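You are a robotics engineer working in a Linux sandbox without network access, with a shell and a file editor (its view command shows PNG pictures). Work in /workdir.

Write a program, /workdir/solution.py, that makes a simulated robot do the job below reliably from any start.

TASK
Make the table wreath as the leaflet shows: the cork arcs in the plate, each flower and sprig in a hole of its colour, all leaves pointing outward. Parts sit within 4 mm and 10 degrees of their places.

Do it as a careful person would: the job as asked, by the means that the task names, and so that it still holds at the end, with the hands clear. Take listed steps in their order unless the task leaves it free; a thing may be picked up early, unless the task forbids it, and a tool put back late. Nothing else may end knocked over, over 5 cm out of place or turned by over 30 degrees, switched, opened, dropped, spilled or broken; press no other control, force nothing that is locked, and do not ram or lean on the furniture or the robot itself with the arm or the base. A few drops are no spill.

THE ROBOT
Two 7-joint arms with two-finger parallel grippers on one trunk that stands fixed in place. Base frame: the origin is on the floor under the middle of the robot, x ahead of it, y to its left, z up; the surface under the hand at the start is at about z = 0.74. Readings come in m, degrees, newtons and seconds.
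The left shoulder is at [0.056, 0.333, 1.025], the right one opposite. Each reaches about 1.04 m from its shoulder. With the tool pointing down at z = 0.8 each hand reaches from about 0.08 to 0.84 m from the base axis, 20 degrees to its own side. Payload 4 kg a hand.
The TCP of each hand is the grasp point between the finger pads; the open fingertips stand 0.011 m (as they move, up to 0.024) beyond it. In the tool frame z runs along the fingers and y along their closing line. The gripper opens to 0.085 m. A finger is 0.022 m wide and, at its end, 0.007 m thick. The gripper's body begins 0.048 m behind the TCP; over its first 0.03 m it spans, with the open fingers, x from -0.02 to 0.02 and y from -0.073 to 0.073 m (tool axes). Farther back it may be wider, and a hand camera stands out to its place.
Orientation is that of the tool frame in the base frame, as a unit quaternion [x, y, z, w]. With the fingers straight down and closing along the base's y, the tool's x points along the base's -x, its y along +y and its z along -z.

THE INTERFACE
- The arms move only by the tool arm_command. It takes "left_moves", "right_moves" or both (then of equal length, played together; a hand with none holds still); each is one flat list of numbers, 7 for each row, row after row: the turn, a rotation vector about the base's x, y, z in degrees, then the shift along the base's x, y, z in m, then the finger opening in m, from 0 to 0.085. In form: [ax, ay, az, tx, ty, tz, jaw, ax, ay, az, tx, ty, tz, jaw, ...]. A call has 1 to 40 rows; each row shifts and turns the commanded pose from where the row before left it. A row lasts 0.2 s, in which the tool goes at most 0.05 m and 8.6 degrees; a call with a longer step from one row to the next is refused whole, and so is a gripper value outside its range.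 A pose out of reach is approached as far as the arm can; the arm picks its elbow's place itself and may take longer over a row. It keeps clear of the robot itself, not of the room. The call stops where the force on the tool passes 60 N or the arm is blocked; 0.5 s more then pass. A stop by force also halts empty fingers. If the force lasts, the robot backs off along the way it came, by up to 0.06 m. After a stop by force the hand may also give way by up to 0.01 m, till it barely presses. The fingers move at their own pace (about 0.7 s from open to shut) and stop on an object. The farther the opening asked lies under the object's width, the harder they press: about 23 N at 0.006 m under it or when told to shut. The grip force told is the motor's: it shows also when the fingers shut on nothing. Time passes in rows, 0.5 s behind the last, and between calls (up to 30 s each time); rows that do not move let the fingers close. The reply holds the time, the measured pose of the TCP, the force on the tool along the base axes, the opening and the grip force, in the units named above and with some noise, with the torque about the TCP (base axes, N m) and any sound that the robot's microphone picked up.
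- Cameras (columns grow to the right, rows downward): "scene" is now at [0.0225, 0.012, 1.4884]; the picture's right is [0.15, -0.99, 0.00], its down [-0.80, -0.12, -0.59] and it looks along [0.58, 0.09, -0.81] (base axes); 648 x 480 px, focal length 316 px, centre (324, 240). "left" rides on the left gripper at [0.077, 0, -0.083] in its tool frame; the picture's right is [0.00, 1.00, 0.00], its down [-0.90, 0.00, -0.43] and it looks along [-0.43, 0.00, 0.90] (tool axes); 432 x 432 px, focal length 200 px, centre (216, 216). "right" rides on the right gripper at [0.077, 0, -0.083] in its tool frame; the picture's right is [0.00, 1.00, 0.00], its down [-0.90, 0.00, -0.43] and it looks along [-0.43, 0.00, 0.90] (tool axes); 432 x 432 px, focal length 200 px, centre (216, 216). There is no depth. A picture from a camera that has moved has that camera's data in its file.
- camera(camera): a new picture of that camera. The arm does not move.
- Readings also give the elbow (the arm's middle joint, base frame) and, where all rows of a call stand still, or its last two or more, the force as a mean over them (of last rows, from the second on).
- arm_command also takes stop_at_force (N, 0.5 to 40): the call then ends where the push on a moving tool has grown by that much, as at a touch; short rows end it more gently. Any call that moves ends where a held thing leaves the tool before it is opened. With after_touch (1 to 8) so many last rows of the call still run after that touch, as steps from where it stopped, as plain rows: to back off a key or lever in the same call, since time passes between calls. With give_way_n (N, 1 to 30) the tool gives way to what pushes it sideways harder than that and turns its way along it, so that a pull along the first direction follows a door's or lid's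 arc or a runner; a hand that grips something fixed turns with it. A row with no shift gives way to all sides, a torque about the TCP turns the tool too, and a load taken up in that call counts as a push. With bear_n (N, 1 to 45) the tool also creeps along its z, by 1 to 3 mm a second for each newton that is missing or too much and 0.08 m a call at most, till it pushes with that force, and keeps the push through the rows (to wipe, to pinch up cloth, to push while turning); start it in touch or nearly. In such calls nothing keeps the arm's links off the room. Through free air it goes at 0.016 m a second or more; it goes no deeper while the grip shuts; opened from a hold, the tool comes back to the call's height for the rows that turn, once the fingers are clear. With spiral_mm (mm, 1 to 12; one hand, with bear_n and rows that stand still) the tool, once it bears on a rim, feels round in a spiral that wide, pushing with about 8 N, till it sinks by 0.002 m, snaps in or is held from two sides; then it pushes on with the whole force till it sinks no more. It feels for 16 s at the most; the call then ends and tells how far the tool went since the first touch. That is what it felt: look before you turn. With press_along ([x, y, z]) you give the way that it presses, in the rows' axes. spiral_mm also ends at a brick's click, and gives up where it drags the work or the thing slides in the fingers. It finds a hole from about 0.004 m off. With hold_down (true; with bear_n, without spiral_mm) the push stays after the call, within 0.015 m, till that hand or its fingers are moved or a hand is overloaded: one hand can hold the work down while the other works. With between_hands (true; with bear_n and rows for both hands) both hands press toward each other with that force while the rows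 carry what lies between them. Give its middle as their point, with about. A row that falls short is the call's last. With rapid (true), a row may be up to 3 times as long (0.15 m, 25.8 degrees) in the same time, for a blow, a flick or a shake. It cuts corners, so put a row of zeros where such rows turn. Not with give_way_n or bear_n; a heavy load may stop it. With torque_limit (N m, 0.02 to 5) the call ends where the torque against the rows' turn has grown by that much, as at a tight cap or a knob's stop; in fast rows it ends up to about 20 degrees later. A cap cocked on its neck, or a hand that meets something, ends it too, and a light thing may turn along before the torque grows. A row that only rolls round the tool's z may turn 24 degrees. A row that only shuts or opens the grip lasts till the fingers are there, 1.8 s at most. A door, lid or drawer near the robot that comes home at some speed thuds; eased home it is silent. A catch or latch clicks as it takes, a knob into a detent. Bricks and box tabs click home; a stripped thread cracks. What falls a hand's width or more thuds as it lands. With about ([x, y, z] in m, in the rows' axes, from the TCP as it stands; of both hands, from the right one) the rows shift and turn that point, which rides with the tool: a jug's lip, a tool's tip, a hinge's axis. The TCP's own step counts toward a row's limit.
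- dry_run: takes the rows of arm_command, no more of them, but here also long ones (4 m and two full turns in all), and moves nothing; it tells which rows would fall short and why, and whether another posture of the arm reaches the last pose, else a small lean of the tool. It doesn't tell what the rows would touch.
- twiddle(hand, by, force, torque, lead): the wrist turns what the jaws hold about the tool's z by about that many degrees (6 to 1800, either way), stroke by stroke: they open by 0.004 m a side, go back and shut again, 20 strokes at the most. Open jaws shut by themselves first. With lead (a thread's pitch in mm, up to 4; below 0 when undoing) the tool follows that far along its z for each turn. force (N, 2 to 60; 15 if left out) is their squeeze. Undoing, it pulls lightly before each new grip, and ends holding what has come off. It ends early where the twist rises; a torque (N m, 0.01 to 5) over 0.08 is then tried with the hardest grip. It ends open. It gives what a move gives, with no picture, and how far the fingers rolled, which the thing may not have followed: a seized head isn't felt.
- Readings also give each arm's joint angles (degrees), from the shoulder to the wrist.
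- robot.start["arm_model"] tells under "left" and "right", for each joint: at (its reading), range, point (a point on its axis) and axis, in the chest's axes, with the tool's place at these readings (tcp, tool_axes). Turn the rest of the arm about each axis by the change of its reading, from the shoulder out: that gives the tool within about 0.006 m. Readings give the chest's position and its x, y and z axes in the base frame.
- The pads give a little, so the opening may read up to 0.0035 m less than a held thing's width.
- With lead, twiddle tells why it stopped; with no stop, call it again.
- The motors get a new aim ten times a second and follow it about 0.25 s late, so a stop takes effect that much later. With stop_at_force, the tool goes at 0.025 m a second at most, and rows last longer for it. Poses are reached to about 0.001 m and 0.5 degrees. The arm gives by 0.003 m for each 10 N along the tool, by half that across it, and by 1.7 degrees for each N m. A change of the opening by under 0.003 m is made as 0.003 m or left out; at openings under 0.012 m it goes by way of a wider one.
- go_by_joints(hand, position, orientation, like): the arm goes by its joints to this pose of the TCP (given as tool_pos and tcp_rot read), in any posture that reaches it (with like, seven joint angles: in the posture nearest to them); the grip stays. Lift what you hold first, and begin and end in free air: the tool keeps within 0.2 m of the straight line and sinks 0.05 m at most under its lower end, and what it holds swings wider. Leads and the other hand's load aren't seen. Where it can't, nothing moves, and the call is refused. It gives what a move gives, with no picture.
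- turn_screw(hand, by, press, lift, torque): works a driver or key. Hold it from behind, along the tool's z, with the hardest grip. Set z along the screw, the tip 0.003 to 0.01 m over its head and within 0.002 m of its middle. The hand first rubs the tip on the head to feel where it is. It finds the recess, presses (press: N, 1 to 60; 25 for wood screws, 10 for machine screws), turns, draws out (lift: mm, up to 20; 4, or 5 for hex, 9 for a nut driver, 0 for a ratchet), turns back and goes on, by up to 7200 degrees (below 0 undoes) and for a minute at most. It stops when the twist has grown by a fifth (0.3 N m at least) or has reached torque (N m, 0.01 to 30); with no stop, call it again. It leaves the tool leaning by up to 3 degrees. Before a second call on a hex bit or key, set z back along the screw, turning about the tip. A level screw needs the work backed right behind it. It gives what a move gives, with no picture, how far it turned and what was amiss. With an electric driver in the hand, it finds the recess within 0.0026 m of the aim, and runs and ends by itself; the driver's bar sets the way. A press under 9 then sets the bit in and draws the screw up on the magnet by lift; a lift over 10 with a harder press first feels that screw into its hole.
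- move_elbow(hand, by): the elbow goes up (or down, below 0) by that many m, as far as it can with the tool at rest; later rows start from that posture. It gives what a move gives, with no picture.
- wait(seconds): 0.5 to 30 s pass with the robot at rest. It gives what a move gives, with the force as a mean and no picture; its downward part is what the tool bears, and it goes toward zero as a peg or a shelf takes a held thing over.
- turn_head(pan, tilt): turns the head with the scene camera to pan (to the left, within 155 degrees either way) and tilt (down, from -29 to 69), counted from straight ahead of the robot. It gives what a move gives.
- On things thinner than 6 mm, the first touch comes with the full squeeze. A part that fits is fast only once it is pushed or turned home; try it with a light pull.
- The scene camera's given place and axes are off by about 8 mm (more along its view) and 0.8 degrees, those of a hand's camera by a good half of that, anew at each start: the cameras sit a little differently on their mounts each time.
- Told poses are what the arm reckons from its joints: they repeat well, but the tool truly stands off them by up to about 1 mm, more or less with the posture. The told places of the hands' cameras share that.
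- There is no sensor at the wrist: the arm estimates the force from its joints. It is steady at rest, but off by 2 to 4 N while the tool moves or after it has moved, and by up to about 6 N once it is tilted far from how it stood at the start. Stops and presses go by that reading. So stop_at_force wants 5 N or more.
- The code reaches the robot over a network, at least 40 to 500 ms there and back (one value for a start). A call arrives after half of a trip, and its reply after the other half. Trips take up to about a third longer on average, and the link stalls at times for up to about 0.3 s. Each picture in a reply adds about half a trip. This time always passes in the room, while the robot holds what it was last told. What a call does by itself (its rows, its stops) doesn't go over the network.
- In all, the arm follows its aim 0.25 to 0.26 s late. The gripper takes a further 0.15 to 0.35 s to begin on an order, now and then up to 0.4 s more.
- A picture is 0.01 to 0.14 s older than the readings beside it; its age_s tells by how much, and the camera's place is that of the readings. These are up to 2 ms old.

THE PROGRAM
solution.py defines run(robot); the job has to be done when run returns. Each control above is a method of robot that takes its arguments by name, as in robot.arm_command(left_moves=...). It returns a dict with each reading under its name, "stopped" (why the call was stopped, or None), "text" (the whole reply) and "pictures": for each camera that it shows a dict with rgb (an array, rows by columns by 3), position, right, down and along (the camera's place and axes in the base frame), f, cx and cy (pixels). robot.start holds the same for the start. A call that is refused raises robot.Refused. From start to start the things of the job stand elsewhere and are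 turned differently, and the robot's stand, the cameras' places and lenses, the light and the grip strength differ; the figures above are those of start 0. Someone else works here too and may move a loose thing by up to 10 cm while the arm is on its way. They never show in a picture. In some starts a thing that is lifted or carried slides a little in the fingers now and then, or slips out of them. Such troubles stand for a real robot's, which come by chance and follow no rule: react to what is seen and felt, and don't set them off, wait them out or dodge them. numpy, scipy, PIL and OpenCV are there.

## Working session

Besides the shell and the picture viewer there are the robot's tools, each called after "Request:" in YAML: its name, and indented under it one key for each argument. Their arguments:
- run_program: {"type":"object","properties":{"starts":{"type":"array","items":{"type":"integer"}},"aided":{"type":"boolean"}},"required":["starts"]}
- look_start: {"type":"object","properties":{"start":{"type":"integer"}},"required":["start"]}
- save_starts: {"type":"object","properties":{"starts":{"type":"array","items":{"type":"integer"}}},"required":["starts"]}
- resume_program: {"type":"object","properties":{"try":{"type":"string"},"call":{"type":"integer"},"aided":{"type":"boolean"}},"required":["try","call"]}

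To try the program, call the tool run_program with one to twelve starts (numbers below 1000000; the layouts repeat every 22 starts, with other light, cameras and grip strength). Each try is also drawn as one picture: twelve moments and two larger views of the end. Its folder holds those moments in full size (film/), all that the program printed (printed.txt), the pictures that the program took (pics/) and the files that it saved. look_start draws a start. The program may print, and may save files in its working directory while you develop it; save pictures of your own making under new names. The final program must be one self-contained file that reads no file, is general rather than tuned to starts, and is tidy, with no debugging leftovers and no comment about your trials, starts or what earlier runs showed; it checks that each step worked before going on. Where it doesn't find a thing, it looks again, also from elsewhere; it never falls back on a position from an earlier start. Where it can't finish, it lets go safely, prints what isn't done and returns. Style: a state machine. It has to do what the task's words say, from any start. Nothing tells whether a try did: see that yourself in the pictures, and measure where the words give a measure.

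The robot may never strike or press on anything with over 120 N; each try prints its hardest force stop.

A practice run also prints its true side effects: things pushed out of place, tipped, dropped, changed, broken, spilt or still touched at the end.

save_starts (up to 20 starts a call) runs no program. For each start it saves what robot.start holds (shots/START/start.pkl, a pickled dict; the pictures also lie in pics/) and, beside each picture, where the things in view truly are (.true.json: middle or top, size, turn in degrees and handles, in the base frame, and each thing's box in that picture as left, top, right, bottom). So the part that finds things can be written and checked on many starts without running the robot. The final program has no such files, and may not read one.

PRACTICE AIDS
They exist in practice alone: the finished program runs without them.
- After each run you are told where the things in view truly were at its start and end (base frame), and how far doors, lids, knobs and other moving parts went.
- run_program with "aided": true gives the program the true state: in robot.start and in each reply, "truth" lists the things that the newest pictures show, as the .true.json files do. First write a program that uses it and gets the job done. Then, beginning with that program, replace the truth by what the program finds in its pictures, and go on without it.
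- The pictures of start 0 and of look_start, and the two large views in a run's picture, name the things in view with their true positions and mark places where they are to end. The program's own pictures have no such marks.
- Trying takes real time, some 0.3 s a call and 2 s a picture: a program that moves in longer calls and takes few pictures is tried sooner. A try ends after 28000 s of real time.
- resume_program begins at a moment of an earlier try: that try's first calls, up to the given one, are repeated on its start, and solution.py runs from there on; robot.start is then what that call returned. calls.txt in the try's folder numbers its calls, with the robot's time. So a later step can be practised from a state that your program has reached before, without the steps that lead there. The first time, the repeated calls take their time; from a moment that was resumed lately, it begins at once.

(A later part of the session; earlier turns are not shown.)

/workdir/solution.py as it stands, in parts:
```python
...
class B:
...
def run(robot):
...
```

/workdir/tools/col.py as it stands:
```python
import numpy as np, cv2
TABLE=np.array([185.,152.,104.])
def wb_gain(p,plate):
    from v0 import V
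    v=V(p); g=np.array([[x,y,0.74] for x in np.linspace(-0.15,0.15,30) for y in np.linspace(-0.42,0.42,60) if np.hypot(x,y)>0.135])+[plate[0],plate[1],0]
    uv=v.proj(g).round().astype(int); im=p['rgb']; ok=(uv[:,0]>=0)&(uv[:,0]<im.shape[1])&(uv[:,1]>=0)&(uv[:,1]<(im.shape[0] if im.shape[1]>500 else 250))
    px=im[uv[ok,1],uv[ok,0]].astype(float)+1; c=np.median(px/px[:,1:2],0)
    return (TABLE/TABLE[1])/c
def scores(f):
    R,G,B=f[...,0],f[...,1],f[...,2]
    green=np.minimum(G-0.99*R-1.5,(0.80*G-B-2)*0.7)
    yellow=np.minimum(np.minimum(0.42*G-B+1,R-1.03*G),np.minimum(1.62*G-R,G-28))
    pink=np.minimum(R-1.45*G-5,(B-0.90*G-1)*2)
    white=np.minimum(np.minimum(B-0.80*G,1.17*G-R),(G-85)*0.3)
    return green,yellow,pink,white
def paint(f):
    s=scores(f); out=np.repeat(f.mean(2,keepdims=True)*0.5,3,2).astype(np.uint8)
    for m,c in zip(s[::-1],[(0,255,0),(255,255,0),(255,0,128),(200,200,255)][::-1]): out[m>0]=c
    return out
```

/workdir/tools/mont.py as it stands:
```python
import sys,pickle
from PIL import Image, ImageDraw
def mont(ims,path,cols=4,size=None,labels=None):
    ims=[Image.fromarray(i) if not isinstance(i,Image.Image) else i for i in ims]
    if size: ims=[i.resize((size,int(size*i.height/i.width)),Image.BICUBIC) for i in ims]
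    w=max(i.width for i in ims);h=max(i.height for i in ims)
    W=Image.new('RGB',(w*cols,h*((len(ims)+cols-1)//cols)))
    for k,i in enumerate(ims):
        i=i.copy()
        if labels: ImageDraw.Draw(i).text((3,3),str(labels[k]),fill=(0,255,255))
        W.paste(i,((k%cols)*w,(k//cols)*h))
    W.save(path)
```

View /workdir/tmp/a.png

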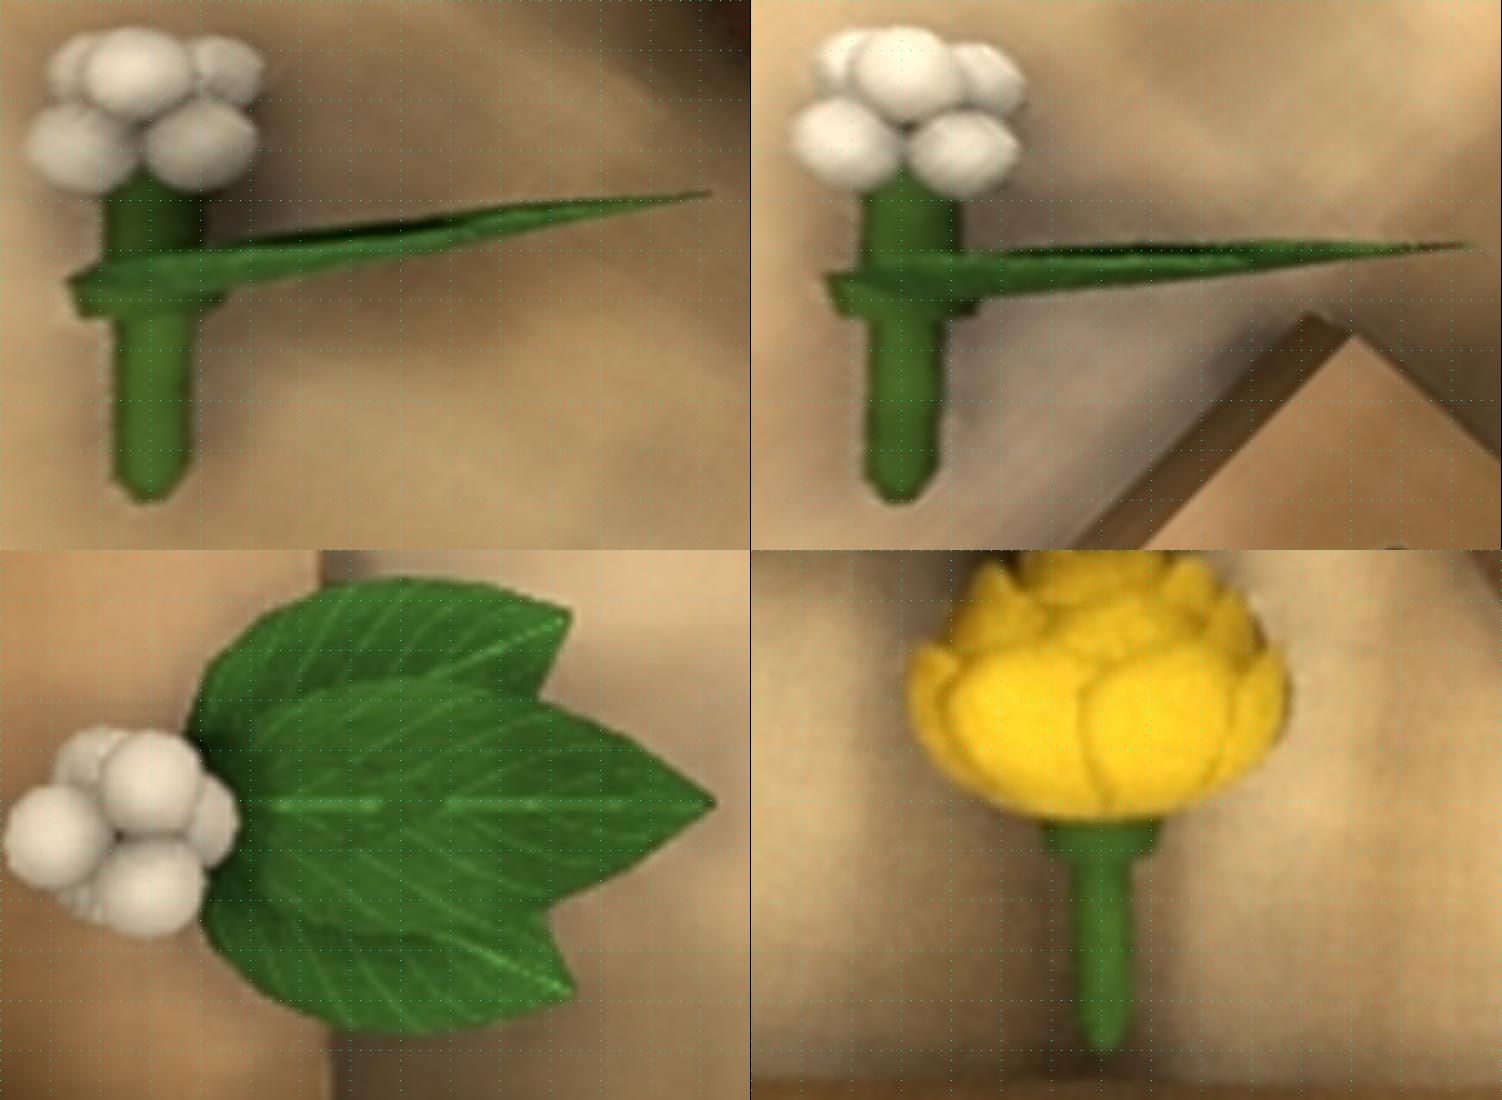

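```bash
cd /workdir
cat > src/a_head.py <<'E'
"""Make the table wreath: cork arcs into the plate, then sprigs, roses and buttercups into their holes.

Lengths are in m and angles in degrees.  A pose is a 4 x 4 matrix.  A part's frame has its origin at the tip of the
stem, z up the stem and x along the leaf.
"""
import itertools
from collections import namedtuple

import cv2
import numpy as np
from scipy.optimize import least_squares
from scipy.spatial import cKDTree
from scipy.spatial.transform import Rotation

MM = 0.001
HANDS = ("left", "right")
OTHER = {"left": "right", "right": "left"}
SIDE = {"left": 1.0, "right": -1.0}
X, Y, Z = np.eye(3)
DOWN = np.diag([-1.0, 1.0, -1.0])
OPEN = 0.085


class Setback(Exception):
    """A step did not work out; the state machine decides how to go on."""


# ---------------------------------------------------------------- geometry

def unit(v):
    v = np.asarray(v, float)
    return v / np.maximum(np.linalg.norm(v, axis=-1, keepdims=True), 1e-12)


def length(v):
    return np.linalg.norm(v, axis=-1)


def turn(axis, degrees):
    return Rotation.from_rotvec(unit(axis) * np.radians(degrees)).as_matrix()


def pose(place=(0, 0, 0), axes=np.eye(3)):
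    T = np.eye(4)
    T[:3, :3], T[:3, 3] = axes, place
    return T


def inverse(T):
    return pose(-T[:3, :3].T @ T[:3, 3], T[:3, :3].T)


def apply(T, points):
    return np.asarray(points) @ T[:3, :3].T + T[:3, 3]


def shifted(T, by):
    return pose(T[:3, 3] + by, T[:3, :3])


def frame(z, y):
    """Axes with the given z, and y as near to the given one as can be."""
    z = unit(z)
    x = unit(np.cross(y, z))
    return np.stack([x, np.cross(z, x), z], axis=1)


def angle_between(a, b):
    return float(np.degrees(np.arccos(np.clip(unit(a) @ unit(b), -1, 1))))


def bearing(v):
    return float(np.degrees(np.arctan2(v[1], v[0])))


def heading(degrees):
    a = np.radians(degrees)
    return np.stack([np.cos(a), np.sin(a), np.zeros_like(a)], axis=-1)


def wrap(degrees, period=360.0):
    return (degrees + period / 2) % period - period / 2


def difference(A, B):
    """The shift and the turn (a rotation vector in degrees) that take pose A to pose B."""
    return B[:3, 3] - A[:3, 3], np.degrees(Rotation.from_matrix(B[:3, :3] @ A[:3, :3].T).as_rotvec())


def blend(A, B, share):
    shift, spin = difference(A, B)
    return pose(A[:3, 3] + share * shift, Rotation.from_rotvec(np.radians(spin) * share).as_matrix() @ A[:3, :3])

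E
cat > src/b_kin.py <<'E'

# ---------------------------------------------------------------- arm kinematics

class Arm:
    """Forward and inverse kinematics of one arm, for many postures at a time."""

    EASY = np.array([0.0, 35.0, -35.0, 95.0, 25.0, 60.0, 20.0])
    STIFFNESS = np.array([0.4, 1.0, 1.0, 0.2, 0.35, 0.2, 0.15]) / 60.0 ** 2

    def __init__(self, model, chest):
        self.rest = np.array(model["at"])
        self.low, self.high = np.array(model["range"]).T
        self.points = apply(chest, np.array(model["point"]))
        self.axes = unit(np.array(model["axis"]) @ chest[:3, :3].T)
        self.tool = chest @ pose(model["tcp"], Rotation.from_matrix(np.array(model["tool_axes"]).T).as_matrix())
        self.cross = np.cross(np.eye(3)[None], self.axes[:, None, :])

    def forward(self, q):
        """Tool poses, joint places and joint axes of the postures q (n x 7)."""
        a = np.radians(np.atleast_2d(q) - self.rest)[:, :, None, None]
        turns = np.eye(3) + np.sin(a) * self.cross + (1 - np.cos(a)) * (self.cross @ self.cross)
        R, t = np.tile(np.eye(3), (len(a), 1, 1)), np.zeros((len(a), 3))
        places, axes = [], []
        for j in range(7):
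            places.append(R @ self.points[j] + t)
            axes.append(R @ self.axes[j])
            R = R @ turns[:, j]
            t = places[-1] - R @ self.points[j]
        T = np.tile(np.eye(4), (len(a), 1, 1))
        T[:, :3, :3], T[:, :3, 3] = R @ self.tool[:3, :3], R @ self.tool[:3, 3] + t
        return T, np.stack(places, 1), np.stack(axes, 1)

    def strain(self, q):
        """How awkward postures are (far from easy, near a stop, wrist or elbow straight), and its slope."""
        near_stop = np.maximum(q - (self.high - 25), 0) + np.minimum(q - (self.low + 25), 0)
        straight = np.maximum(28 - np.abs(q[:, 5]), 0)
        cost = (self.STIFFNESS * (q - self.EASY) ** 2 + (near_stop / 10) ** 2).sum(1) + (straight / 11) ** 2
        slope = 2 * self.STIFFNESS * (q - self.EASY) + near_stop / 50
        slope[:, 5] -= 2 * straight / 11 ** 2 * np.sign(q[:, 5])
        return cost, slope

    def refine(self, targets, q, relax=True):
        """Postures near q that reach the targets, with their strain (infinite where they don't reach)."""
        q, steps = np.array(q, float), 36 if relax else 12
        for step in range(steps):
            T, places, axes = self.forward(q)
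            spin = Rotation.from_matrix(targets[:, :3, :3] @ T[:, :3, :3].transpose(0, 2, 1)).as_rotvec()
            error = np.concatenate([targets[:, :3, 3] - T[:, :3, 3], 0.3 * spin], 1)
            J = np.concatenate([np.cross(axes, T[:, None, :3, 3] - places), 0.3 * axes], 2)
            pseudo = J @ np.linalg.inv(J.transpose(0, 2, 1) @ J + 2e-4 * np.eye(6))
            move = np.degrees((pseudo @ error[:, :, None])[:, :, 0])
            if relax and 5 < step < steps - 5:
                ease = np.clip(-120 * self.strain(q)[1], -8, 8)[:, :, None]
                move += (ease - pseudo @ (J.transpose(0, 2, 1) @ ease))[:, :, 0]
            q += move * np.minimum(1, 35 / np.maximum(np.abs(move).max(1, keepdims=True), 1e-9))
            q[:, 6] = wrap(q[:, 6]) if relax and step < 8 else q[:, 6]
            q = np.clip(q, self.low + 3, self.high - 3)
        return q, np.where(length(error) < 1.5 * MM, self.strain(q)[0], np.inf)

    def solve(self, targets):
        """The easiest posture for each target, and its strain."""
        targets = np.asarray(targets).reshape(-1, 4, 4)
        seeds = np.array([[0, 40, -35, 90, 25, 60, 100], [0, 40, -35, 90, 25, 60, -100],
                          [-20, 65, -65, 100, 110, 55, 0], [10, 45, -20, 95, -40, -50, 0]], float)
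        q, cost = self.refine(np.repeat(targets, len(seeds), 0), np.tile(seeds, (len(targets), 1)))
        cost = (cost + 1.5 * (q[:, 5] < 0)).reshape(len(targets), -1)
        best, rows = cost.argmin(1), np.arange(len(targets))
        return q.reshape(len(targets), -1, 7)[rows, best], cost[rows, best]

E
cat > tools/build.sh <<'E'
#!/bin/bash
# build.sh [experiment]: concatenates the modules (with an experiment's run() at the end)
cd /workdir; cat src/[a-y]_*.py > solution.py
if [ -n "$1" ]; then cat "$1" >> solution.py; else cat src/z_*.py >> solution.py; fi
python3 -m py_compile solution.py && wc -l solution.py
E
chmod +x tools/build.sh; mkdir -p exp; echo > exp/none.py; tools/build.sh exp/none.py; python3 - <<'E'
import pickle,time,sys
sys.path.insert(0,'/workdir')
from solution import *
np.set_printoptions(precision=3,suppress=True,linewidth=150)
st=pickle.load(open('/workdir/shots/0/start.pkl','rb'))
arm=Arm(st['arm_model']['right'],pose(st['chest position']))
print(arm.forward([[11.4, 24.7, -1.7, 110.0, 100.9, -63.0, 129.0]])[0], '0.4496 0.0378 1.0538')
T=[pose((0.5,0,0.8),turn(Z,a)@DOWN) for a in range(-360,0,30)]+[pose((0.48,-0.1,0.9),frame(heading(a),s*Z)) for a in (50,70,90,110) for s in (1,-1)]+[pose((x,y,0.78),DOWN) for x,y in [(0.26,-0.47),(0.8,-0.3),(0.87,-0.3),(0.3,0.05),(0.72,0.15)]]
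t=time.time(); q,c=arm.solve(T); print(time.time()-t)
for a,b in zip(q,c): print(a.round(0),round(b,2))
# camera mount
A=[]
for s in range(22):
    st=pickle.load(open(f'/workdir/shots/{s}/start.pkl','rb'))
    for h in HANDS:
        p=st['pictures'][h]; C=pose(p['position'],np.stack([p['right'],p['down'],p['along']],1)); T=pose(st[h+'_tool_pos'],Rotation.from_quat(st[h+'_tcp_rot']).as_matrix()); A.append(inverse(T)@C)
np.set_printoptions(precision=5); print(np.mean(A,0)); print(np.std(A,0).max())
E
```

```text
163 solution.py
[[[-0.004 -1.     0.002  0.449]
  [-0.428  0.003  0.904  0.038]
  [-0.904  0.003 -0.428  1.053]
  [ 0.     0.     0.     1.   ]]] 0.4496 0.0378 1.0538
0.041306495666503906
[ 17.  54. -38.  82.  37.  57. 117.] 0.54
[ 15.  55. -41.  82.  39.  59. 145.] 0.83
[  41.   47.    7.   83.   -7.   50. -152.] 2.08
[  24.   50.  -22.   82.   21.   52. -143.] 1.29
[  22.   50.  -26.   82.   25.   53. -115.] 0.92
[ 21.  51. -30.  82.  29.  54. -88.] 0.63
[ 19.  52. -33.  82.  32.  56. -60.] 0.41
[ 17.  53. -37.  82.  35.  57. -32.] 0.26
[ 24.  50. -24.  82.  23.  53.   6.] 0.18
[ 20.  51. -30.  82.  29.  55.  32.] 0.15
[ 20.  52. -31.  82.  30.  55.  61.] 0.21
[ 18.  53. -35.  82.  33.  56.  89.] 0.34
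[-26.  78. -29. 142.  57. -83. 136.] inf
[-37.  87. -42. 142.  53. -68. -33.] 8.43
[-39.  74. -36. 126. -92.  55. -75.] 2.7
[-36.  72. -33. 126. -93.  59. 104.] 2.57
[ -33.   71.  -33.  106.  -63.   64. -108.] 1.93
[-35.  72. -36. 106. -61.  62.  70.] 1.35
[ -24.   73.  -30.   85.  -47.   82. -126.] 1.91
[-26.  75. -35.  85. -43.  80.  51.] 1.04
[-69.  36. -46. 142.  68.  27. 143.] 6.4
[  4.  87. -36.   5.  37.  96. 172.] inf
[   7.  104.  -20.    5.   22.  114. -163.] inf
[ 33.  47. -38. 104.  41.  44.  86.] 0.39
[ 43. 104. -23.   5.  25. 114. 167.] inf
[[ 0.00003 -0.90264 -0.43041  0.07684]
 [ 1.      -0.00011  0.00029  0.00002]
 [-0.00031 -0.43042  0.90264 -0.08328]
 [ 0.       0.       0.       1.     ]]
0.0011062244592194887
```

```bash
cd /workdir
cat > exp/lib.py <<'E'
import pickle,time
np.set_printoptions(precision=4,suppress=True,linewidth=170)
MOUNT=np.array([[0,-0.9026,-0.4305,0.0768],[1,0,0,0],[0,-0.4305,0.9026,-0.0833],[0,0,0,1.]])
def tipz(w): return 0.0242-(0.057-np.sqrt(0.057**2-((w-0.013)/2)**2))
class XB:
    def __init__(s,robot):
        s.r=robot; s.last=robot.start; s.jaw={h:0.085 for h in HANDS}; s.log=[]
        s.arm={h:Arm(robot.start['arm_model'][h],pose(robot.start['chest position'])) for h in HANDS}
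    def tcp(s,h): return pose(s.last[h+'_tool_pos'],Rotation.from_quat(s.last[h+'_tcp_rot']).as_matrix())
    def rep(s,h,T,tag):
        d,r=difference(T,s.tcp(h)); o=s.last
        extra=[l for l in o['text'].split('\n') if not any(l.startswith(k) for k in('t:','left','right','chest','head'))]
        print(tag,h,'t',o['t'],'at',o[h+'_tool_pos'],'err',np.round(d*1e3,1),round(length(r),1),o['stopped'],'F',o[h+'_wrist_force'],'op',o[h+'_opening'],o[h+'_grasp_force'],'J',np.round(o[h+'_joint angles']).astype(int),extra)
    def line(s,h,T=None,jaw=None,step=0.03,astep=8,extra=0,tag='line',**kw):
        T=s.tcp(h) if T is None else T
        if jaw is not None: s.jaw[h]=jaw
        d,rv=difference(s.tcp(h),T); n=int(max(1,np.ceil(length(d)/step),np.ceil(length(rv)/astep)))
        rows=[[*(rv/n),*(d/n),s.jaw[h]]]*n+[[0,0,0,0,0,0,s.jaw[h]]]*extra
        for i in range(0,len(rows),40): s.last=s.r.arm_command(**{h+'_moves':[float(x) for r in rows[i:i+40] for x in r]},**kw)
        s.rep(h,T,tag)
    def by(s,h,d,**kw): s.line(h,shifted(s.tcp(h),np.array(d)),**kw)
    def grip(s,h,w): s.line(h,jaw=w,extra=2,tag='grip')
    def swing(s,h,T):
        q,c=s.arm[h].solve(T); print('  plan',q[0].round(),c)
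        try:
            s.last=s.r.go_by_joints(hand=h,position=[float(x) for x in T[:3,3]],orientation=[float(x) for x in Rotation.from_matrix(T[:3,:3]).as_quat()],like=[float(x) for x in q[0]]); s.rep(h,T,'swing')
        except s.r.Refused as e: print('REFUSED',e); s.line(h,T)
    def shot(s,c,tag=''):
        o=s.r.camera(camera=c); s.log.append((tag,c,o,{k:v for k,v in s.last.items() if k!='pictures'})); pickle.dump(s.log,open('log.pkl','wb')); return o
    def truth(s,name):
        o=s.log[-1][2]; print('   truth',[(t['centre'],t['yaw'],t['tilt']) for t in o.get('truth',[]) if name in t['name']])
def look_from(target,dist,az,el,roll=0):
    along=heading(az)*np.cos(np.radians(el))-Z*np.sin(np.radians(el)); right=heading(az+90)
    R=np.stack([right,np.cross(along,right),along],1); R=turn(along,roll)@R
    return pose(np.array(target)-along*dist,R)@inverse(MOUNT)
E
cat > exp/e3.py <<'E'
def run(robot):
    b=XB(robot); h='right'
    rings=np.array([(0.4231,-0.0773),(0.3866,-0.0667),(0.349,-0.061),(0.3158,-0.0792)])
    M=(heading(np.array([-33.75,-11.25,11.25,33.75]))*np.array([.098,.093,.098,.093])[:,None])[:,:2]
    a=np.angle(((rings-rings.mean(0))@[1,1j]*np.conj((M-M.mean(0))@[1,1j])).sum(),deg=True)
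    R=turn(Z,a); c=rings.mean(0)-R[:2,:2]@M.mean(0); A=pose([*c,0.764],R); print(a,c,apply(A,np.c_[M,np.zeros(4)])[:,:2]-rings)
    G=pose([0.094,0,tipz(0.042)-0.011],frame(-Z,X))
    T=A@G
    b.swing('left',pose((0.35,0.4,0.98),DOWN))
    b.swing(h,shifted(T,0.06*Z)); b.grip(h,0.06); b.line(h,T); b.line(h,T); b.line(h,T); b.grip(h,0.0); b.by(h,(0,0,0.06)); b.shot(h,'arc held')
    P=pose((0.4756,0.125,0.772),turn(Z,-135)); T=P@G
    b.swing(h,shifted(T,0.05*Z)); b.line(h,shifted(T,0.012*Z)); b.line(h,shifted(T,0.012*Z)); b.shot(h,'arc over')
    for i in range(3): b.by(h,(0.0003,0,0),tag='tiny')
    b.line(h,shifted(T,0.012*Z))
    b.line(h,shifted(T,-0.004*Z),step=0.003,stop_at_force=6); b.grip(h,0.06); b.by(h,(0,0,0.06)); b.shot(h,'arc placed'); b.truth('arc')
    # racked sprig
    S=pose((0.4303,-0.196,0.7472),turn(Z,90)@turn(Y,4))
    G=pose((0,0,0.031+tipz(0.018)),frame(-Z,Y))
    T=S@G
    b.swing(h,shifted(T,0.06*Z)); b.grip(h,0.04); b.line(h,T); b.line(h,T); b.shot(h,'pre'); b.grip(h,0.0); b.shot(h,'gripped'); b.by(h,(0,0,0.03),step=0.005); b.truth('sprig')
    st=np.array([0.45,-0.05,0.88])
    b.swing(h,pose(st,turn(Z,-90))@G); b.shot(h,'held'); b.truth('sprig')
    b.swing('left',look_from(st+0.02*Z,0.17,-90,10)); b.shot('left','insp0')
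    b.line(h,pose(st,turn(Z,0))@G); b.shot('left','insp90')
    b.swing('left',pose((0.35,0.4,0.98),DOWN))
    ang=-135+11.25; H=pose(np.array([0.4756,0.125,0.772])+0.098*heading(ang),turn(Z,ang))
    b.swing(h,shifted(H@G,0.05*Z)); b.line(h,shifted(H@G,0.004*Z)); b.line(h,shifted(H@G,0.004*Z)); b.shot(h,'over')
    for i in range(12):
        b.line(h,shifted(H@G,(0.002-0.002*i)*Z),extra=2,tag='down%d'%i)
        if abs(b.last[h+'_wrist_force'][2])>25: break
    b.shot(h,'in'); b.grip(h,0.04); b.by(h,(0,0,0.05)); b.shot(h,'out'); b.truth('sprig')
    b.line(h,look_from(H[:3,3]+0.015*Z,0.16,-33,50)); b.shot(h,'side')
    b.swing(h,pose((0.4,-0.3,0.98),DOWN))
E
cat exp/lib.py exp/e3.py > tmp/e.py; tools/build.sh tmp/e.py
```

```text
230 solution.py
```

Request:
run_program:
  starts: [0]
  aided: true

```text
start 0: the program ran to its end; ended at 101 s after 60 calls; force stops 0; side effects: none; picture: runs/006_start0/film.png
truly, at the start (base frame, m): wreath plate middle [0.475, 0.125, 0.748], turned -90.0 degrees; cork arc middle [0.352, 0.307, 0.752], turned 3.0 degrees; cork arc middle [0.534, 0.328, 0.752], turned 5.0 degrees; cork arc middle [0.367, -0.073, 0.752], turned -1.0 degrees; cork arc middle [0.572, -0.075, 0.752], turned 174.0 degrees; paper rose middle [0.35, 0.57, 0.765], turned -159.0 degrees; paper buttercup middle [0.294, 0.186, 0.765], turned -125.0 degrees; paper buttercup middle [0.666, 0.192, 0.765], turned -14.0 degrees; paper rose middle [0.624, 0.588, 0.765], turned 127.0 degrees; paper buttercup middle [0.673, 0.422, 0.765], turned -81.0 degrees; paper rose middle [0.448, 0.566, 0.765], turned 152.0 degrees; paper rose middle [0.748, 0.498, 0.765], turned -18.0 degrees; paper buttercup middle [0.402, 0.362, 0.758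], turned 173.0 degrees; leaf sprig middle [0.307, -0.179, 0.762], turned 43.0 degrees; leaf sprig middle [0.308, 0.058, 0.761], turned 62.0 degrees; leaf sprig middle [0.43, -0.171, 0.768], turned 90.0 degrees
truly, at the end (base frame, m): wreath plate middle [0.476, 0.125, 0.748], turned -90.0 degrees; cork arc middle [0.352, 0.307, 0.752], turned 3.0 degrees; cork arc middle [0.534, 0.328, 0.752], turned 5.0 degrees; cork arc middle [0.416, 0.066, 0.76], turned 135.0 degrees; cork arc middle [0.572, -0.075, 0.752], turned 174.0 degrees; paper rose middle [0.35, 0.57, 0.765], turned -159.0 degrees; paper buttercup middle [0.294, 0.186, 0.765], turned -125.0 degrees; paper buttercup middle [0.666, 0.192, 0.765], turned -14.0 degrees; paper rose middle [0.624, 0.588, 0.765], turned 127.0 degrees; paper buttercup middle [0.673, 0.422, 0.765], turned -81.0 degrees; paper rose middle [0.448, 0.566, 0.765], turned 152.0 degrees; paper rose middle [0.748, 0.498, 0.765], turned -18.0 degrees; paper buttercup middle [0.402, 0.362, 0.758], turned 173.0 degrees; leaf sprig middle [0.307, -0.179, 0.762], turned 43.0 degrees; leaf sprig middle [0.308, 0.058, 0.761], turned 62.0 degrees; leaf sprig middle [0.411, 0.021, 0.775], turned -115.0 degrees
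 err [ 0.  -0.1  0.2] 0.4 None F [0.2, 0.8, 1.6] op 0.0176 22.9 J [ 32  44 -24  88  21  52  -7] []
down1 right t 76.0 at [0.4215, 0.0435, 0.827] err [ 0.3 -0.  -0.1] 0.5 None F [-0.1, 0.4, 1.0] op 0.0176 22.8 J [ 32  44 -24  88  21  52  -7] []
down2 right t 77.3 at [0.4213, 0.0432, 0.8258] err [ 0.1 -0.3  0.7] 0.5 None F [-0.3, -0.2, 2.5] op 0.0176 22.9 J [ 31  44 -24  88  21  52  -6] []
down3 right t 78.5 at [0.421, 0.0442, 0.8226] err [-0.2  0.7 -0.5] 0.4 None F [0.8, -0.9, -0.7] op 0.0176 22.5 J [ 32  45 -24  88  21  51  -7] []
down4 right t 79.7 at [0.4211, 0.0429, 0.8213] err [-0.1 -0.6  0.2] 0.3 None F [0.0, -1.0, 0.1] op 0.0176 22.4 J [ 32  45 -24  88  21  52  -6] []
down5 right t 80.9 at [0.4209, 0.0435, 0.8189] err [-0.3 -0.  -0.2] 0.3 None F [0.5, -0.4, 0.2] op 0.0176 22.7 J [ 32  45 -24  88  21  51  -6] []
down6 right t 82.1 at [0.4213, 0.0437, 0.8167] err [ 0.1  0.2 -0.4] 0.3 None F [0.2, -0.8, -1.5] op 0.0176 22.7 J [ 32  45 -23  88  22  51  -7] []
down7 right t 83.3 at [0.4216, 0.0432, 0.8158] err [ 0.4 -0.3  0.7] 0.3 None F [-0.3, -1.9, -0.4] op 0.0176 22.7 J [ 32  45 -24  89  21  50  -7] []
down8 right t 84.5 at [0.4213, 0.0439, 0.8121] err [ 0.1  0.4 -1. ] 0.1 None F [0.4, -0.4, -0.4] op 0.0176 22.7 J [ 32  46 -23  88  22  50  -7] []
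down9 right t 85.8 at [0.4212, 0.0439, 0.8123] err [0.  0.4 1.2] 0.1 None F [0.4, -0.4, -0.2] op 0.0176 22.7 J [ 32  46 -23  88  21  50  -7] []
down10 right t 87.0 at [0.4214, 0.0432, 0.8094] err [ 0.2 -0.3  0.3] 0.3 None F [-0.1, -0.3, 2.2] op 0.0176 23.1 J [ 32  46 -23  89  22  50  -7] []
down11 right t 88.2 at [0.421, 0.0434, 0.8094] err [-0.2 -0.1  2.3] 0.7 None F [-0.4, -1.8, 7.6] op 0.0176 22.7 J [ 33  46 -23  89  22  50  -8] []
grip right t 90.6 at [0.4209, 0.0431, 0.8095] err [-0.1 -0.3  0.1] 0.1 None F [0.6, -0.9, 0.3] op 0.0405 0.0 J [ 33  46 -23  89  22  50  -7] []
line right t 91.7 at [0.4207, 0.0436, 0.856] err [-0.2  0.5 -3.5] 0.2 None F [-0.3, -1.6, -0.7] op 0.0405 0.0 J [ 32  42 -24  86  20  56  -6] []
   truth [([0.307, -0.179, 0.762], 43.0, 90), ([0.308, 0.058, 0.761], 62.0, 78), ([0.411, 0.021, 0.775], -115.0, 3), ([0.539, -0.298, 0.755], -142.0, 52)]
line right t 94.8 at [0.4144, 0.0478, 0.8477] err [-0.4  0.1 -0.5] 0.6 None F [-0.2, 0.7, -2.4] op 0.0405 0.1 J [ 34  46 -37  89  46  63  59] []
  plan [-47.  21. -68. 108.  22.  65. 151.] [1.3453]
swing right t 100.5 at [0.3995, -0.2998, 0.9803] err [-0.5  0.2  0.3] 0.3 None F [0.8, -0.3, -0.5] op 0.0405 0.0 J [-47  21 -69 108  22  65 150] []
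```

```bash
cd /workdir && head -48 runs/006_start0/printed.txt | cut -c1-190; cat > tools/showlog.py <<'E'
import sys,pickle; sys.path.insert(0,'/workdir/tools')
from mont import mont
L=pickle.load(open(sys.argv[1]+'/log.pkl','rb'))
sel=eval(sys.argv[2]) if len(sys.argv)>2 else range(len(L))
size=int(sys.argv[3]) if len(sys.argv)>3 else 360
crop=eval(sys.argv[4]) if len(sys.argv)>4 else (0,432,0,432)
mont([L[i][2]['pictures'][L[i][1]]['rgb'][crop[0]:crop[1],crop[2]:crop[3]] for i in sel],'/workdir/tmp/a.png',cols=4,size=size,labels=[f'{i} {L[i][0]}' for i in sel])
E
python3 tools/showlog.py runs/006_start0 "range(12)" 380 "(110,370,86,346)"
```

```text
88.79078407305781 [ 0.3663 -0.1576] [[-0.0006  0.0001]
 [-0.0002 -0.    ]
 [ 0.0003 -0.0001]
 [ 0.0005  0.    ]]
  plan [-78.  35. -97. 115.  37.  74. 148.] [2.4886]
swing left t 1.9 at [0.3501, 0.4004, 0.9798] err [ 0.1  0.4 -0.2] 0.3 None F [-1.1, 2.6, -0.8] op 0.0851 0.3 J [-78  36 -98 115  38  75 146] []
  plan [ 12.  38. -43. 110.  36.  46. 105.] [0.3669]
swing right t 4.6 at [0.368, -0.0632, 0.8353] err [-0.3  0.4 -0. ] 0.2 None F [0.3, -0.5, -0.8] op 0.0851 0.0 J [ 12  38 -43 110  36  47 104] []
grip right t 6.4 at [0.3682, -0.0634, 0.8354] err [ 0.2 -0.2  0.1] 0.1 None F [0.4, -0.4, -0.8] op 0.0601 0.0 J [ 12  38 -43 110  36  47 104] []
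line right t 7.6 at [0.3681, -0.064, 0.7748] err [-0.2 -0.4 -0.5] 0.3 None F [0.7, -0.1, 0.4] op 0.0601 0.1 J [ 16  44 -37 113  43  37  98] []
line right t 8.4 at [0.3681, -0.0641, 0.7756] err [-0.2 -0.5  0.3] 0.4 None F [1.0, 0.1, 0.1] op 0.0601 0.0 J [ 16  44 -37 113  43  37  98] []
line right t 9.3 at [0.3683, -0.0628, 0.7755] err [-0.   0.8  0.2] 0.4 None F [0.2, 0.1, -0.2] op 0.0605 0.2 J [ 16  44 -37 112  42  39  99] []
grip right t 11.1 at [0.3687, -0.0629, 0.7753] err [ 0.4 -0.1 -0.2] 0.0 None F [-0.1, 1.4, -0.8] op 0.0431 22.8 J [ 16  44 -37 112  42  39  99] []
line right t 12.1 at [0.3677, -0.0632, 0.8355] err [-1.  -0.3  0.2] 0.1 None F [-0.7, -1.8, -1.8] op 0.0431 22.6 J [ 11  38 -44 110  36  47 104] []
  plan [  31.   45.  -30.   87.   26.   55. -113.] [0.8876]
swing right t 24.0 at [0.4089, 0.0582, 0.8331] err [-0.2 -0.3 -0.2] 0.2 None F [1.0, 0.0, -1.2] op 0.0431 22.1 J [  31   45  -30   87   25   55 -113] []
line right t 25.0 at [0.4089, 0.0581, 0.7952] err [-0.2 -0.4 -0.1] 0.4 None F [1.8, -0.2, 0.8] op 0.0431 22.5 J [  32   48  -27   89   27   49 -114] []
line right t 25.8 at [0.4095, 0.0595, 0.795] err [ 0.4  1.  -0.3] 0.5 None F [-0.3, -0.4, 0.6] op 0.0431 22.4 J [  32   49  -28   88   27   50 -114] []
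tiny right t 26.8 at [0.4095, 0.0595, 0.7954] err [-0.3  0.   0.4] 0.1 None F [0.0, 0.1, 0.6] op 0.0431 22.8 J [  32   49  -28   88   27   50 -114] []
tiny right t 27.6 at [0.4095, 0.0595, 0.7954] err [-0.3  0.   0. ] 0.0 None F [0.1, 0.1, 0.7] op 0.0431 22.7 J [  32   49  -28   88   27   50 -114] []
tiny right t 28.4 at [0.4103, 0.0597, 0.7954] err [0.5 0.2 0. ] 0.0 None F [-0.3, -0.7, 0.4] op 0.0431 23.0 J [  32   49  -28   88   27   50 -114] []
line right t 29.3 at [0.4094, 0.0587, 0.7954] err [0.3 0.2 0.1] 0.5 None F [0.7, -0.6, -0.2] op 0.0431 22.5 J [  32   48  -27   88   27   50 -115] []
line right t 31.3 at [0.409, 0.0574, 0.7837] err [-0.1 -1.1  4.4] 0.2 stopped in row 6 (right hand): the force on the tool changed by as much as was asked; the commanded pose now lies on the
grip right t 32.9 at [0.4088, 0.0582, 0.7837] err [-0.2  0.8  0. ] 0.0 None F [0.2, -1.1, 0.4] op 0.0605 0.0 J [  33   49  -26   89   27   48 -115] []
line right t 34.0 at [0.4094, 0.0582, 0.8444] err [0.6 0.  0.7] 0.2 None F [0.0, -0.7, 0.7] op 0.0601 0.0 J [  31   44  -28   86   24   55 -112] []
   truth [([0.352, 0.307, 0.752], 3.0, 0), ([0.534, 0.328, 0.752], 5.0, 0), ([0.416, 0.065, 0.76], 135.0, 0), ([0.572, -0.075, 0.752], 174.0, 0)]
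  plan [   5.   29.  -25.  110.   21.   47. -133.] [1.0322]
swing right t 36.2 at [0.4301, -0.1925, 0.8624] err [-0.2 -0.3  0.2] 0.3 None F [1.0, -1.5, -0.3] op 0.0601 0.0 J [   6   29  -24  110   21   47 -132] []
grip right t 37.8 at [0.4302, -0.1923, 0.8623] err [ 0.1  0.2 -0.1] 0.2 None F [1.0, -1.5, -0.3] op 0.04 0.1 J [   6   29  -24  110   21   47 -132] []
line right t 39.0 at [0.4298, -0.1923, 0.8016] err [-0.5 -0.1 -0.6] 0.2 None F [0.1, 0.5, -1.0] op 0.04 0.1 J [  10   36  -19  113   24   37 -136] []
line right t 39.9 at [0.431, -0.1922, 0.803] err [ 0.7 -0.   0.8] 0.1 None F [0.8, 1.0, -0.3] op 0.04 0.1 J [  10   35  -19  113   24   38 -136] []
grip right t 41.7 at [0.4308, -0.1917, 0.8029] err [-0.2  0.5 -0.1] 0.5 None F [0.4, 1.8, -0.2] op 0.018 22.8 J [   9   35  -19  113   24   37 -135] []
line right t 43.9 at [0.4309, -0.1927, 0.8328] err [ 0.1 -1.  -0.1] 0.2 None F [0.8, 0.7, -0.1] op 0.018 22.8 J [   7   32  -22  112   23   42 -134] []
   truth [([0.307, -0.179, 0.762], 43.0, 90), ([0.308, 0.058, 0.761], 62.0, 78), ([0.429, -0.171, 0.768], 92.0, 4)]
  plan [ 11.  35. -40.  88.  24.  66.  34.] [0.0332]
swing right t 53.1 at [0.4503, -0.0496, 0.9345] err [ 0.3  0.4 -0.6] 0.2 None F [0.4, 0.0, 0.2] op 0.0176 22.9 J [ 11  35 -40  88  24  65  34] []
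   truth [([0.307, -0.179, 0.762], 43.0, 90), ([0.308, 0.058, 0.761], 62.0, 78), ([0.453, -0.072, 0.901], -82.0, 1)]
  plan [-24.  44. -52. 113. -45.  27. -65.] [1.027]
REFUSED it found no way there; nothing moved
line left t 57.7 at [0.4437, 0.0279, 0.9455] err [-6.3 22.9  1.8] 5.9 None F [2.4, 3.8, -2.2] op 0.0851 0.1 J [ -24  104 -128  116   88   78  175] []
line right t 60.9 at [0.45, -0.0506, 0.9364] err [ 0.  -0.6  1.3] 0.2 None F [1.2, -0.8, -0.5] op 0.0176 23.0 J [  1  43 -62  88  39  73 112] []
  plan [-78.  35. -97. 115.  37.  74. 148.] [2.4886]
swing left t 64.9 at [0.3503, 0.4002, 0.9806] err [0.3 0.2 0.6] 0.2 None F [-0.7, 2.5, -1.2] op 0.0851 0.1 J [-78  36 -98 115  38  75 147] []
  plan [ 30.  41. -27.  85.  21.  59.  -6.] [0.1601]
swing right t 71.6 at [0.4213, 0.0433, 0.8772] err [ 0.1 -0.2  0.1] 0.1 None F [0.0, -2.4, 1.0] op 0.0176 22.7 J [ 31  40 -26  85  19  59  -5] []
line right t 72.6 at [0.4211, 0.0435, 0.831] err [-0.1 -0.  -0.1] 0.2 None F [1.0, 0.0, 0.2] op 0.0176 23.1 J [ 32  44 -24  88  21  53  -6] []
line right t 73.4 at [0.4209, 0.0437, 0.8311] err [-0.3  0.2 -0. ] 0.1 None F [0.9, 0.0, 0.1] op 0.0176 22.6 J [ 32  44 -24  88  21  53  -6] []
down0 right t 74.8 at [0.4212, 0.0434, 0.8293] err [ 0.  -0.1  0.2] 0.4 None F [0.2, 0.8, 1.6] op 0.0176 22.9 J [ 32  44 -24  88  21  52  -7] []
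```

View /workdir/tmp/a.png

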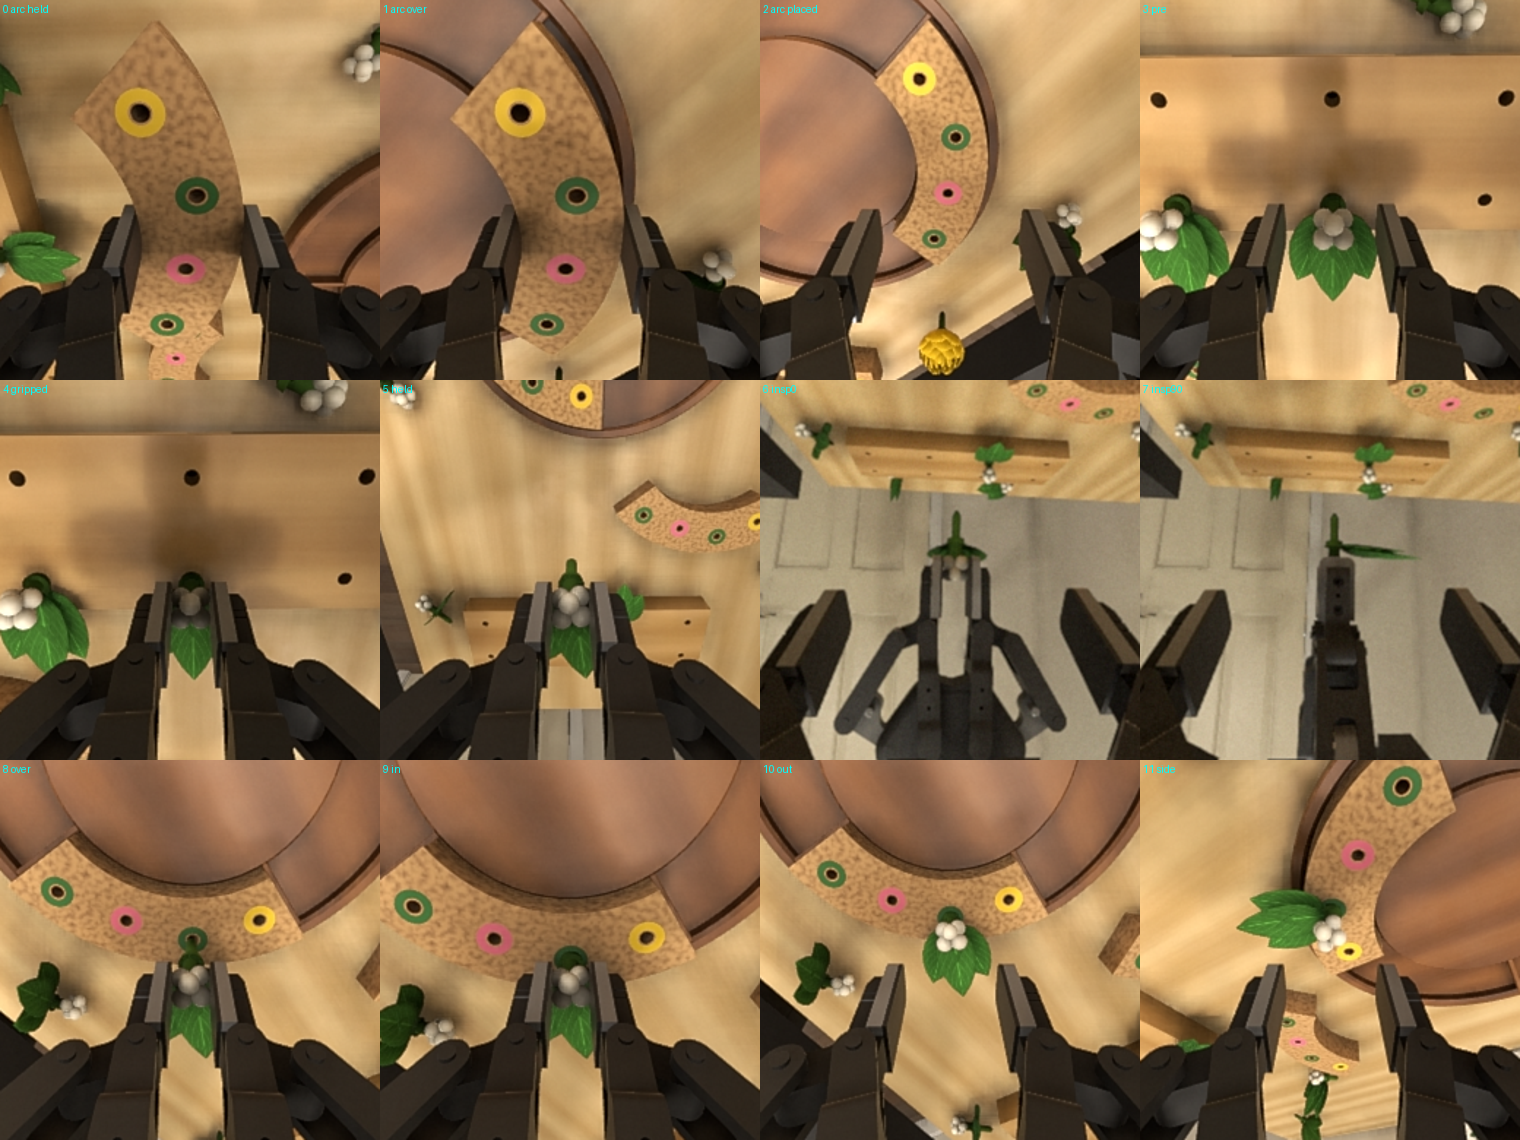

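```bash
cd /workdir
cat > exp/e4.py <<'E'
def run(robot):
    b=XB(robot); h='right'; g='left'
    S=pose((0.2815,0.0553,0.7431),Rotation.from_matrix(np.array([[0.3687,-0.5066,0.7794],[0.7083,-0.3898,-0.5884],[0.6019,0.769,0.2151]])).as_matrix())
    n=S[:3,:3]@turn(Y,-7.8)@Z; up=unit(Z-n*(n@Z)); lat=np.cross(n,up); lat*=np.sign(lat@S[:3,0])
    o=apply(S,(0,0,0.0213)); tip=o+0.027*lat+0.012*up
    c=[pose(tip+up*tipz(0.003),frame(-up,s*n)) for s in(1,-1)]
    T=[t for t in c if t[:3,0]@lat<0][0]; G1=inverse(S)@T; print(G1)
    b.swing(g,pose((0.42,0.35,0.98),DOWN))
    b.swing(h,shifted(T,0.06*up)); b.grip(h,0.022); b.line(h,T); b.shot(h,'pre'); b.grip(h,0.0); b.shot(h,'pinched'); b.truth('sprig'); b.by(h,(0,0,0.08)); b.shot(h,'lifted'); b.truth('sprig')
    G2=pose((0,0,0.031+tipz(0.018)),frame(-Z,Y))
    st=np.array([0.48,-0.03,0.88]); a=90-bearing(G1[:3,2]); S2=pose(st,turn(Z,a)); print('yaw',a)
    b.swing(h,S2@G1); b.shot(h,'station'); b.truth('sprig')
    b.grip(g,0.034); b.swing(g,shifted(S2@G2,0.08*Z)); b.shot(g,'above'); b.line(g,shifted(S2@G2,0.025*Z)); b.shot(g,'near'); b.shot(h,'near'); b.truth('sprig')
    b.line(g,S2@G2,step=0.01); b.shot(g,'around'); b.shot(h,'around'); b.shot('scene')
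    b.grip(g,0.0); b.shot(h,'both'); b.truth('sprig'); b.grip(h,0.014); b.shot(h,'released'); b.truth('sprig'); b.by(h,-0.04*b.tcp(h)[:3,2]); b.shot(h,'back'); b.shot(g,'back'); b.truth('sprig')
    b.line(g,pose(st,turn(Z,a+80))@G2);  b.shot(h,'turned'); b.truth('sprig')
    b.by(h,(0,-0.1,0.05)); b.swing(h,pose((0.4,-0.3,0.98),DOWN))
    H=pose((0.3327,0.3163,0.7645),turn(Z,100))
    b.swing(g,shifted(H@G2,0.05*Z)); b.line(g,shifted(H@G2,0.004*Z)); b.shot(g,'over'); b.truth('sprig')
    b.line(g,shifted(H@G2,-0.022*Z),step=0.004,stop_at_force=5); b.shot(g,'in'); b.grip(g,0.034); b.by(g,(0,0,0.05)); b.shot(g,'out'); b.truth('sprig')
    for name,w,p,hole in [('rose',0.04,(0.448,0.566,0.74),(0.5512,0.3347,0.7645)),('butter',0.037,(0.294,0.186,0.74),(0.4827,0.3144,0.7645))]:
        G=pose((0,0,0.028+tipz(w)),frame(-Z,X)); F=pose(p,turn(Z,90 if name=='butter' else 180))
        b.by(g,(0,0,0.03)); b.swing(g,shifted(F@G,0.07*Z)); b.grip(g,0.06); b.line(g,F@G); b.shot(g,'pre'); b.grip(g,0.0); b.by(g,(0,0,0.06)); b.shot(g,'held'); b.truth(name)
        st=np.array([0.46,0.2,0.88]); b.swing(g,pose(st,turn(Z,0))@G); b.swing(h,look_from(st+0.025*Z,0.17,90,0)); b.shot(h,'insp'); b.line(g,pose(st,turn(Z,90))@G); b.shot(h,'insp'); b.truth(name)
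        b.by(h,(0,-0.12,0.02))
        H=pose(hole,turn(Z,90)); b.line(g,shifted(H@G,0.05*Z)); b.line(g,shifted(H@G,0.004*Z)); b.shot(g,'over')
        b.line(g,shifted(H@G,-0.024*Z),step=0.004,stop_at_force=5); b.grip(g,0.055); b.by(g,(0,0,0.05)); b.shot(g,'out'); b.truth(name)
E
cat exp/lib.py exp/e4.py > tmp/e.py; tools/build.sh tmp/e.py
```

```text
224 solution.py
```

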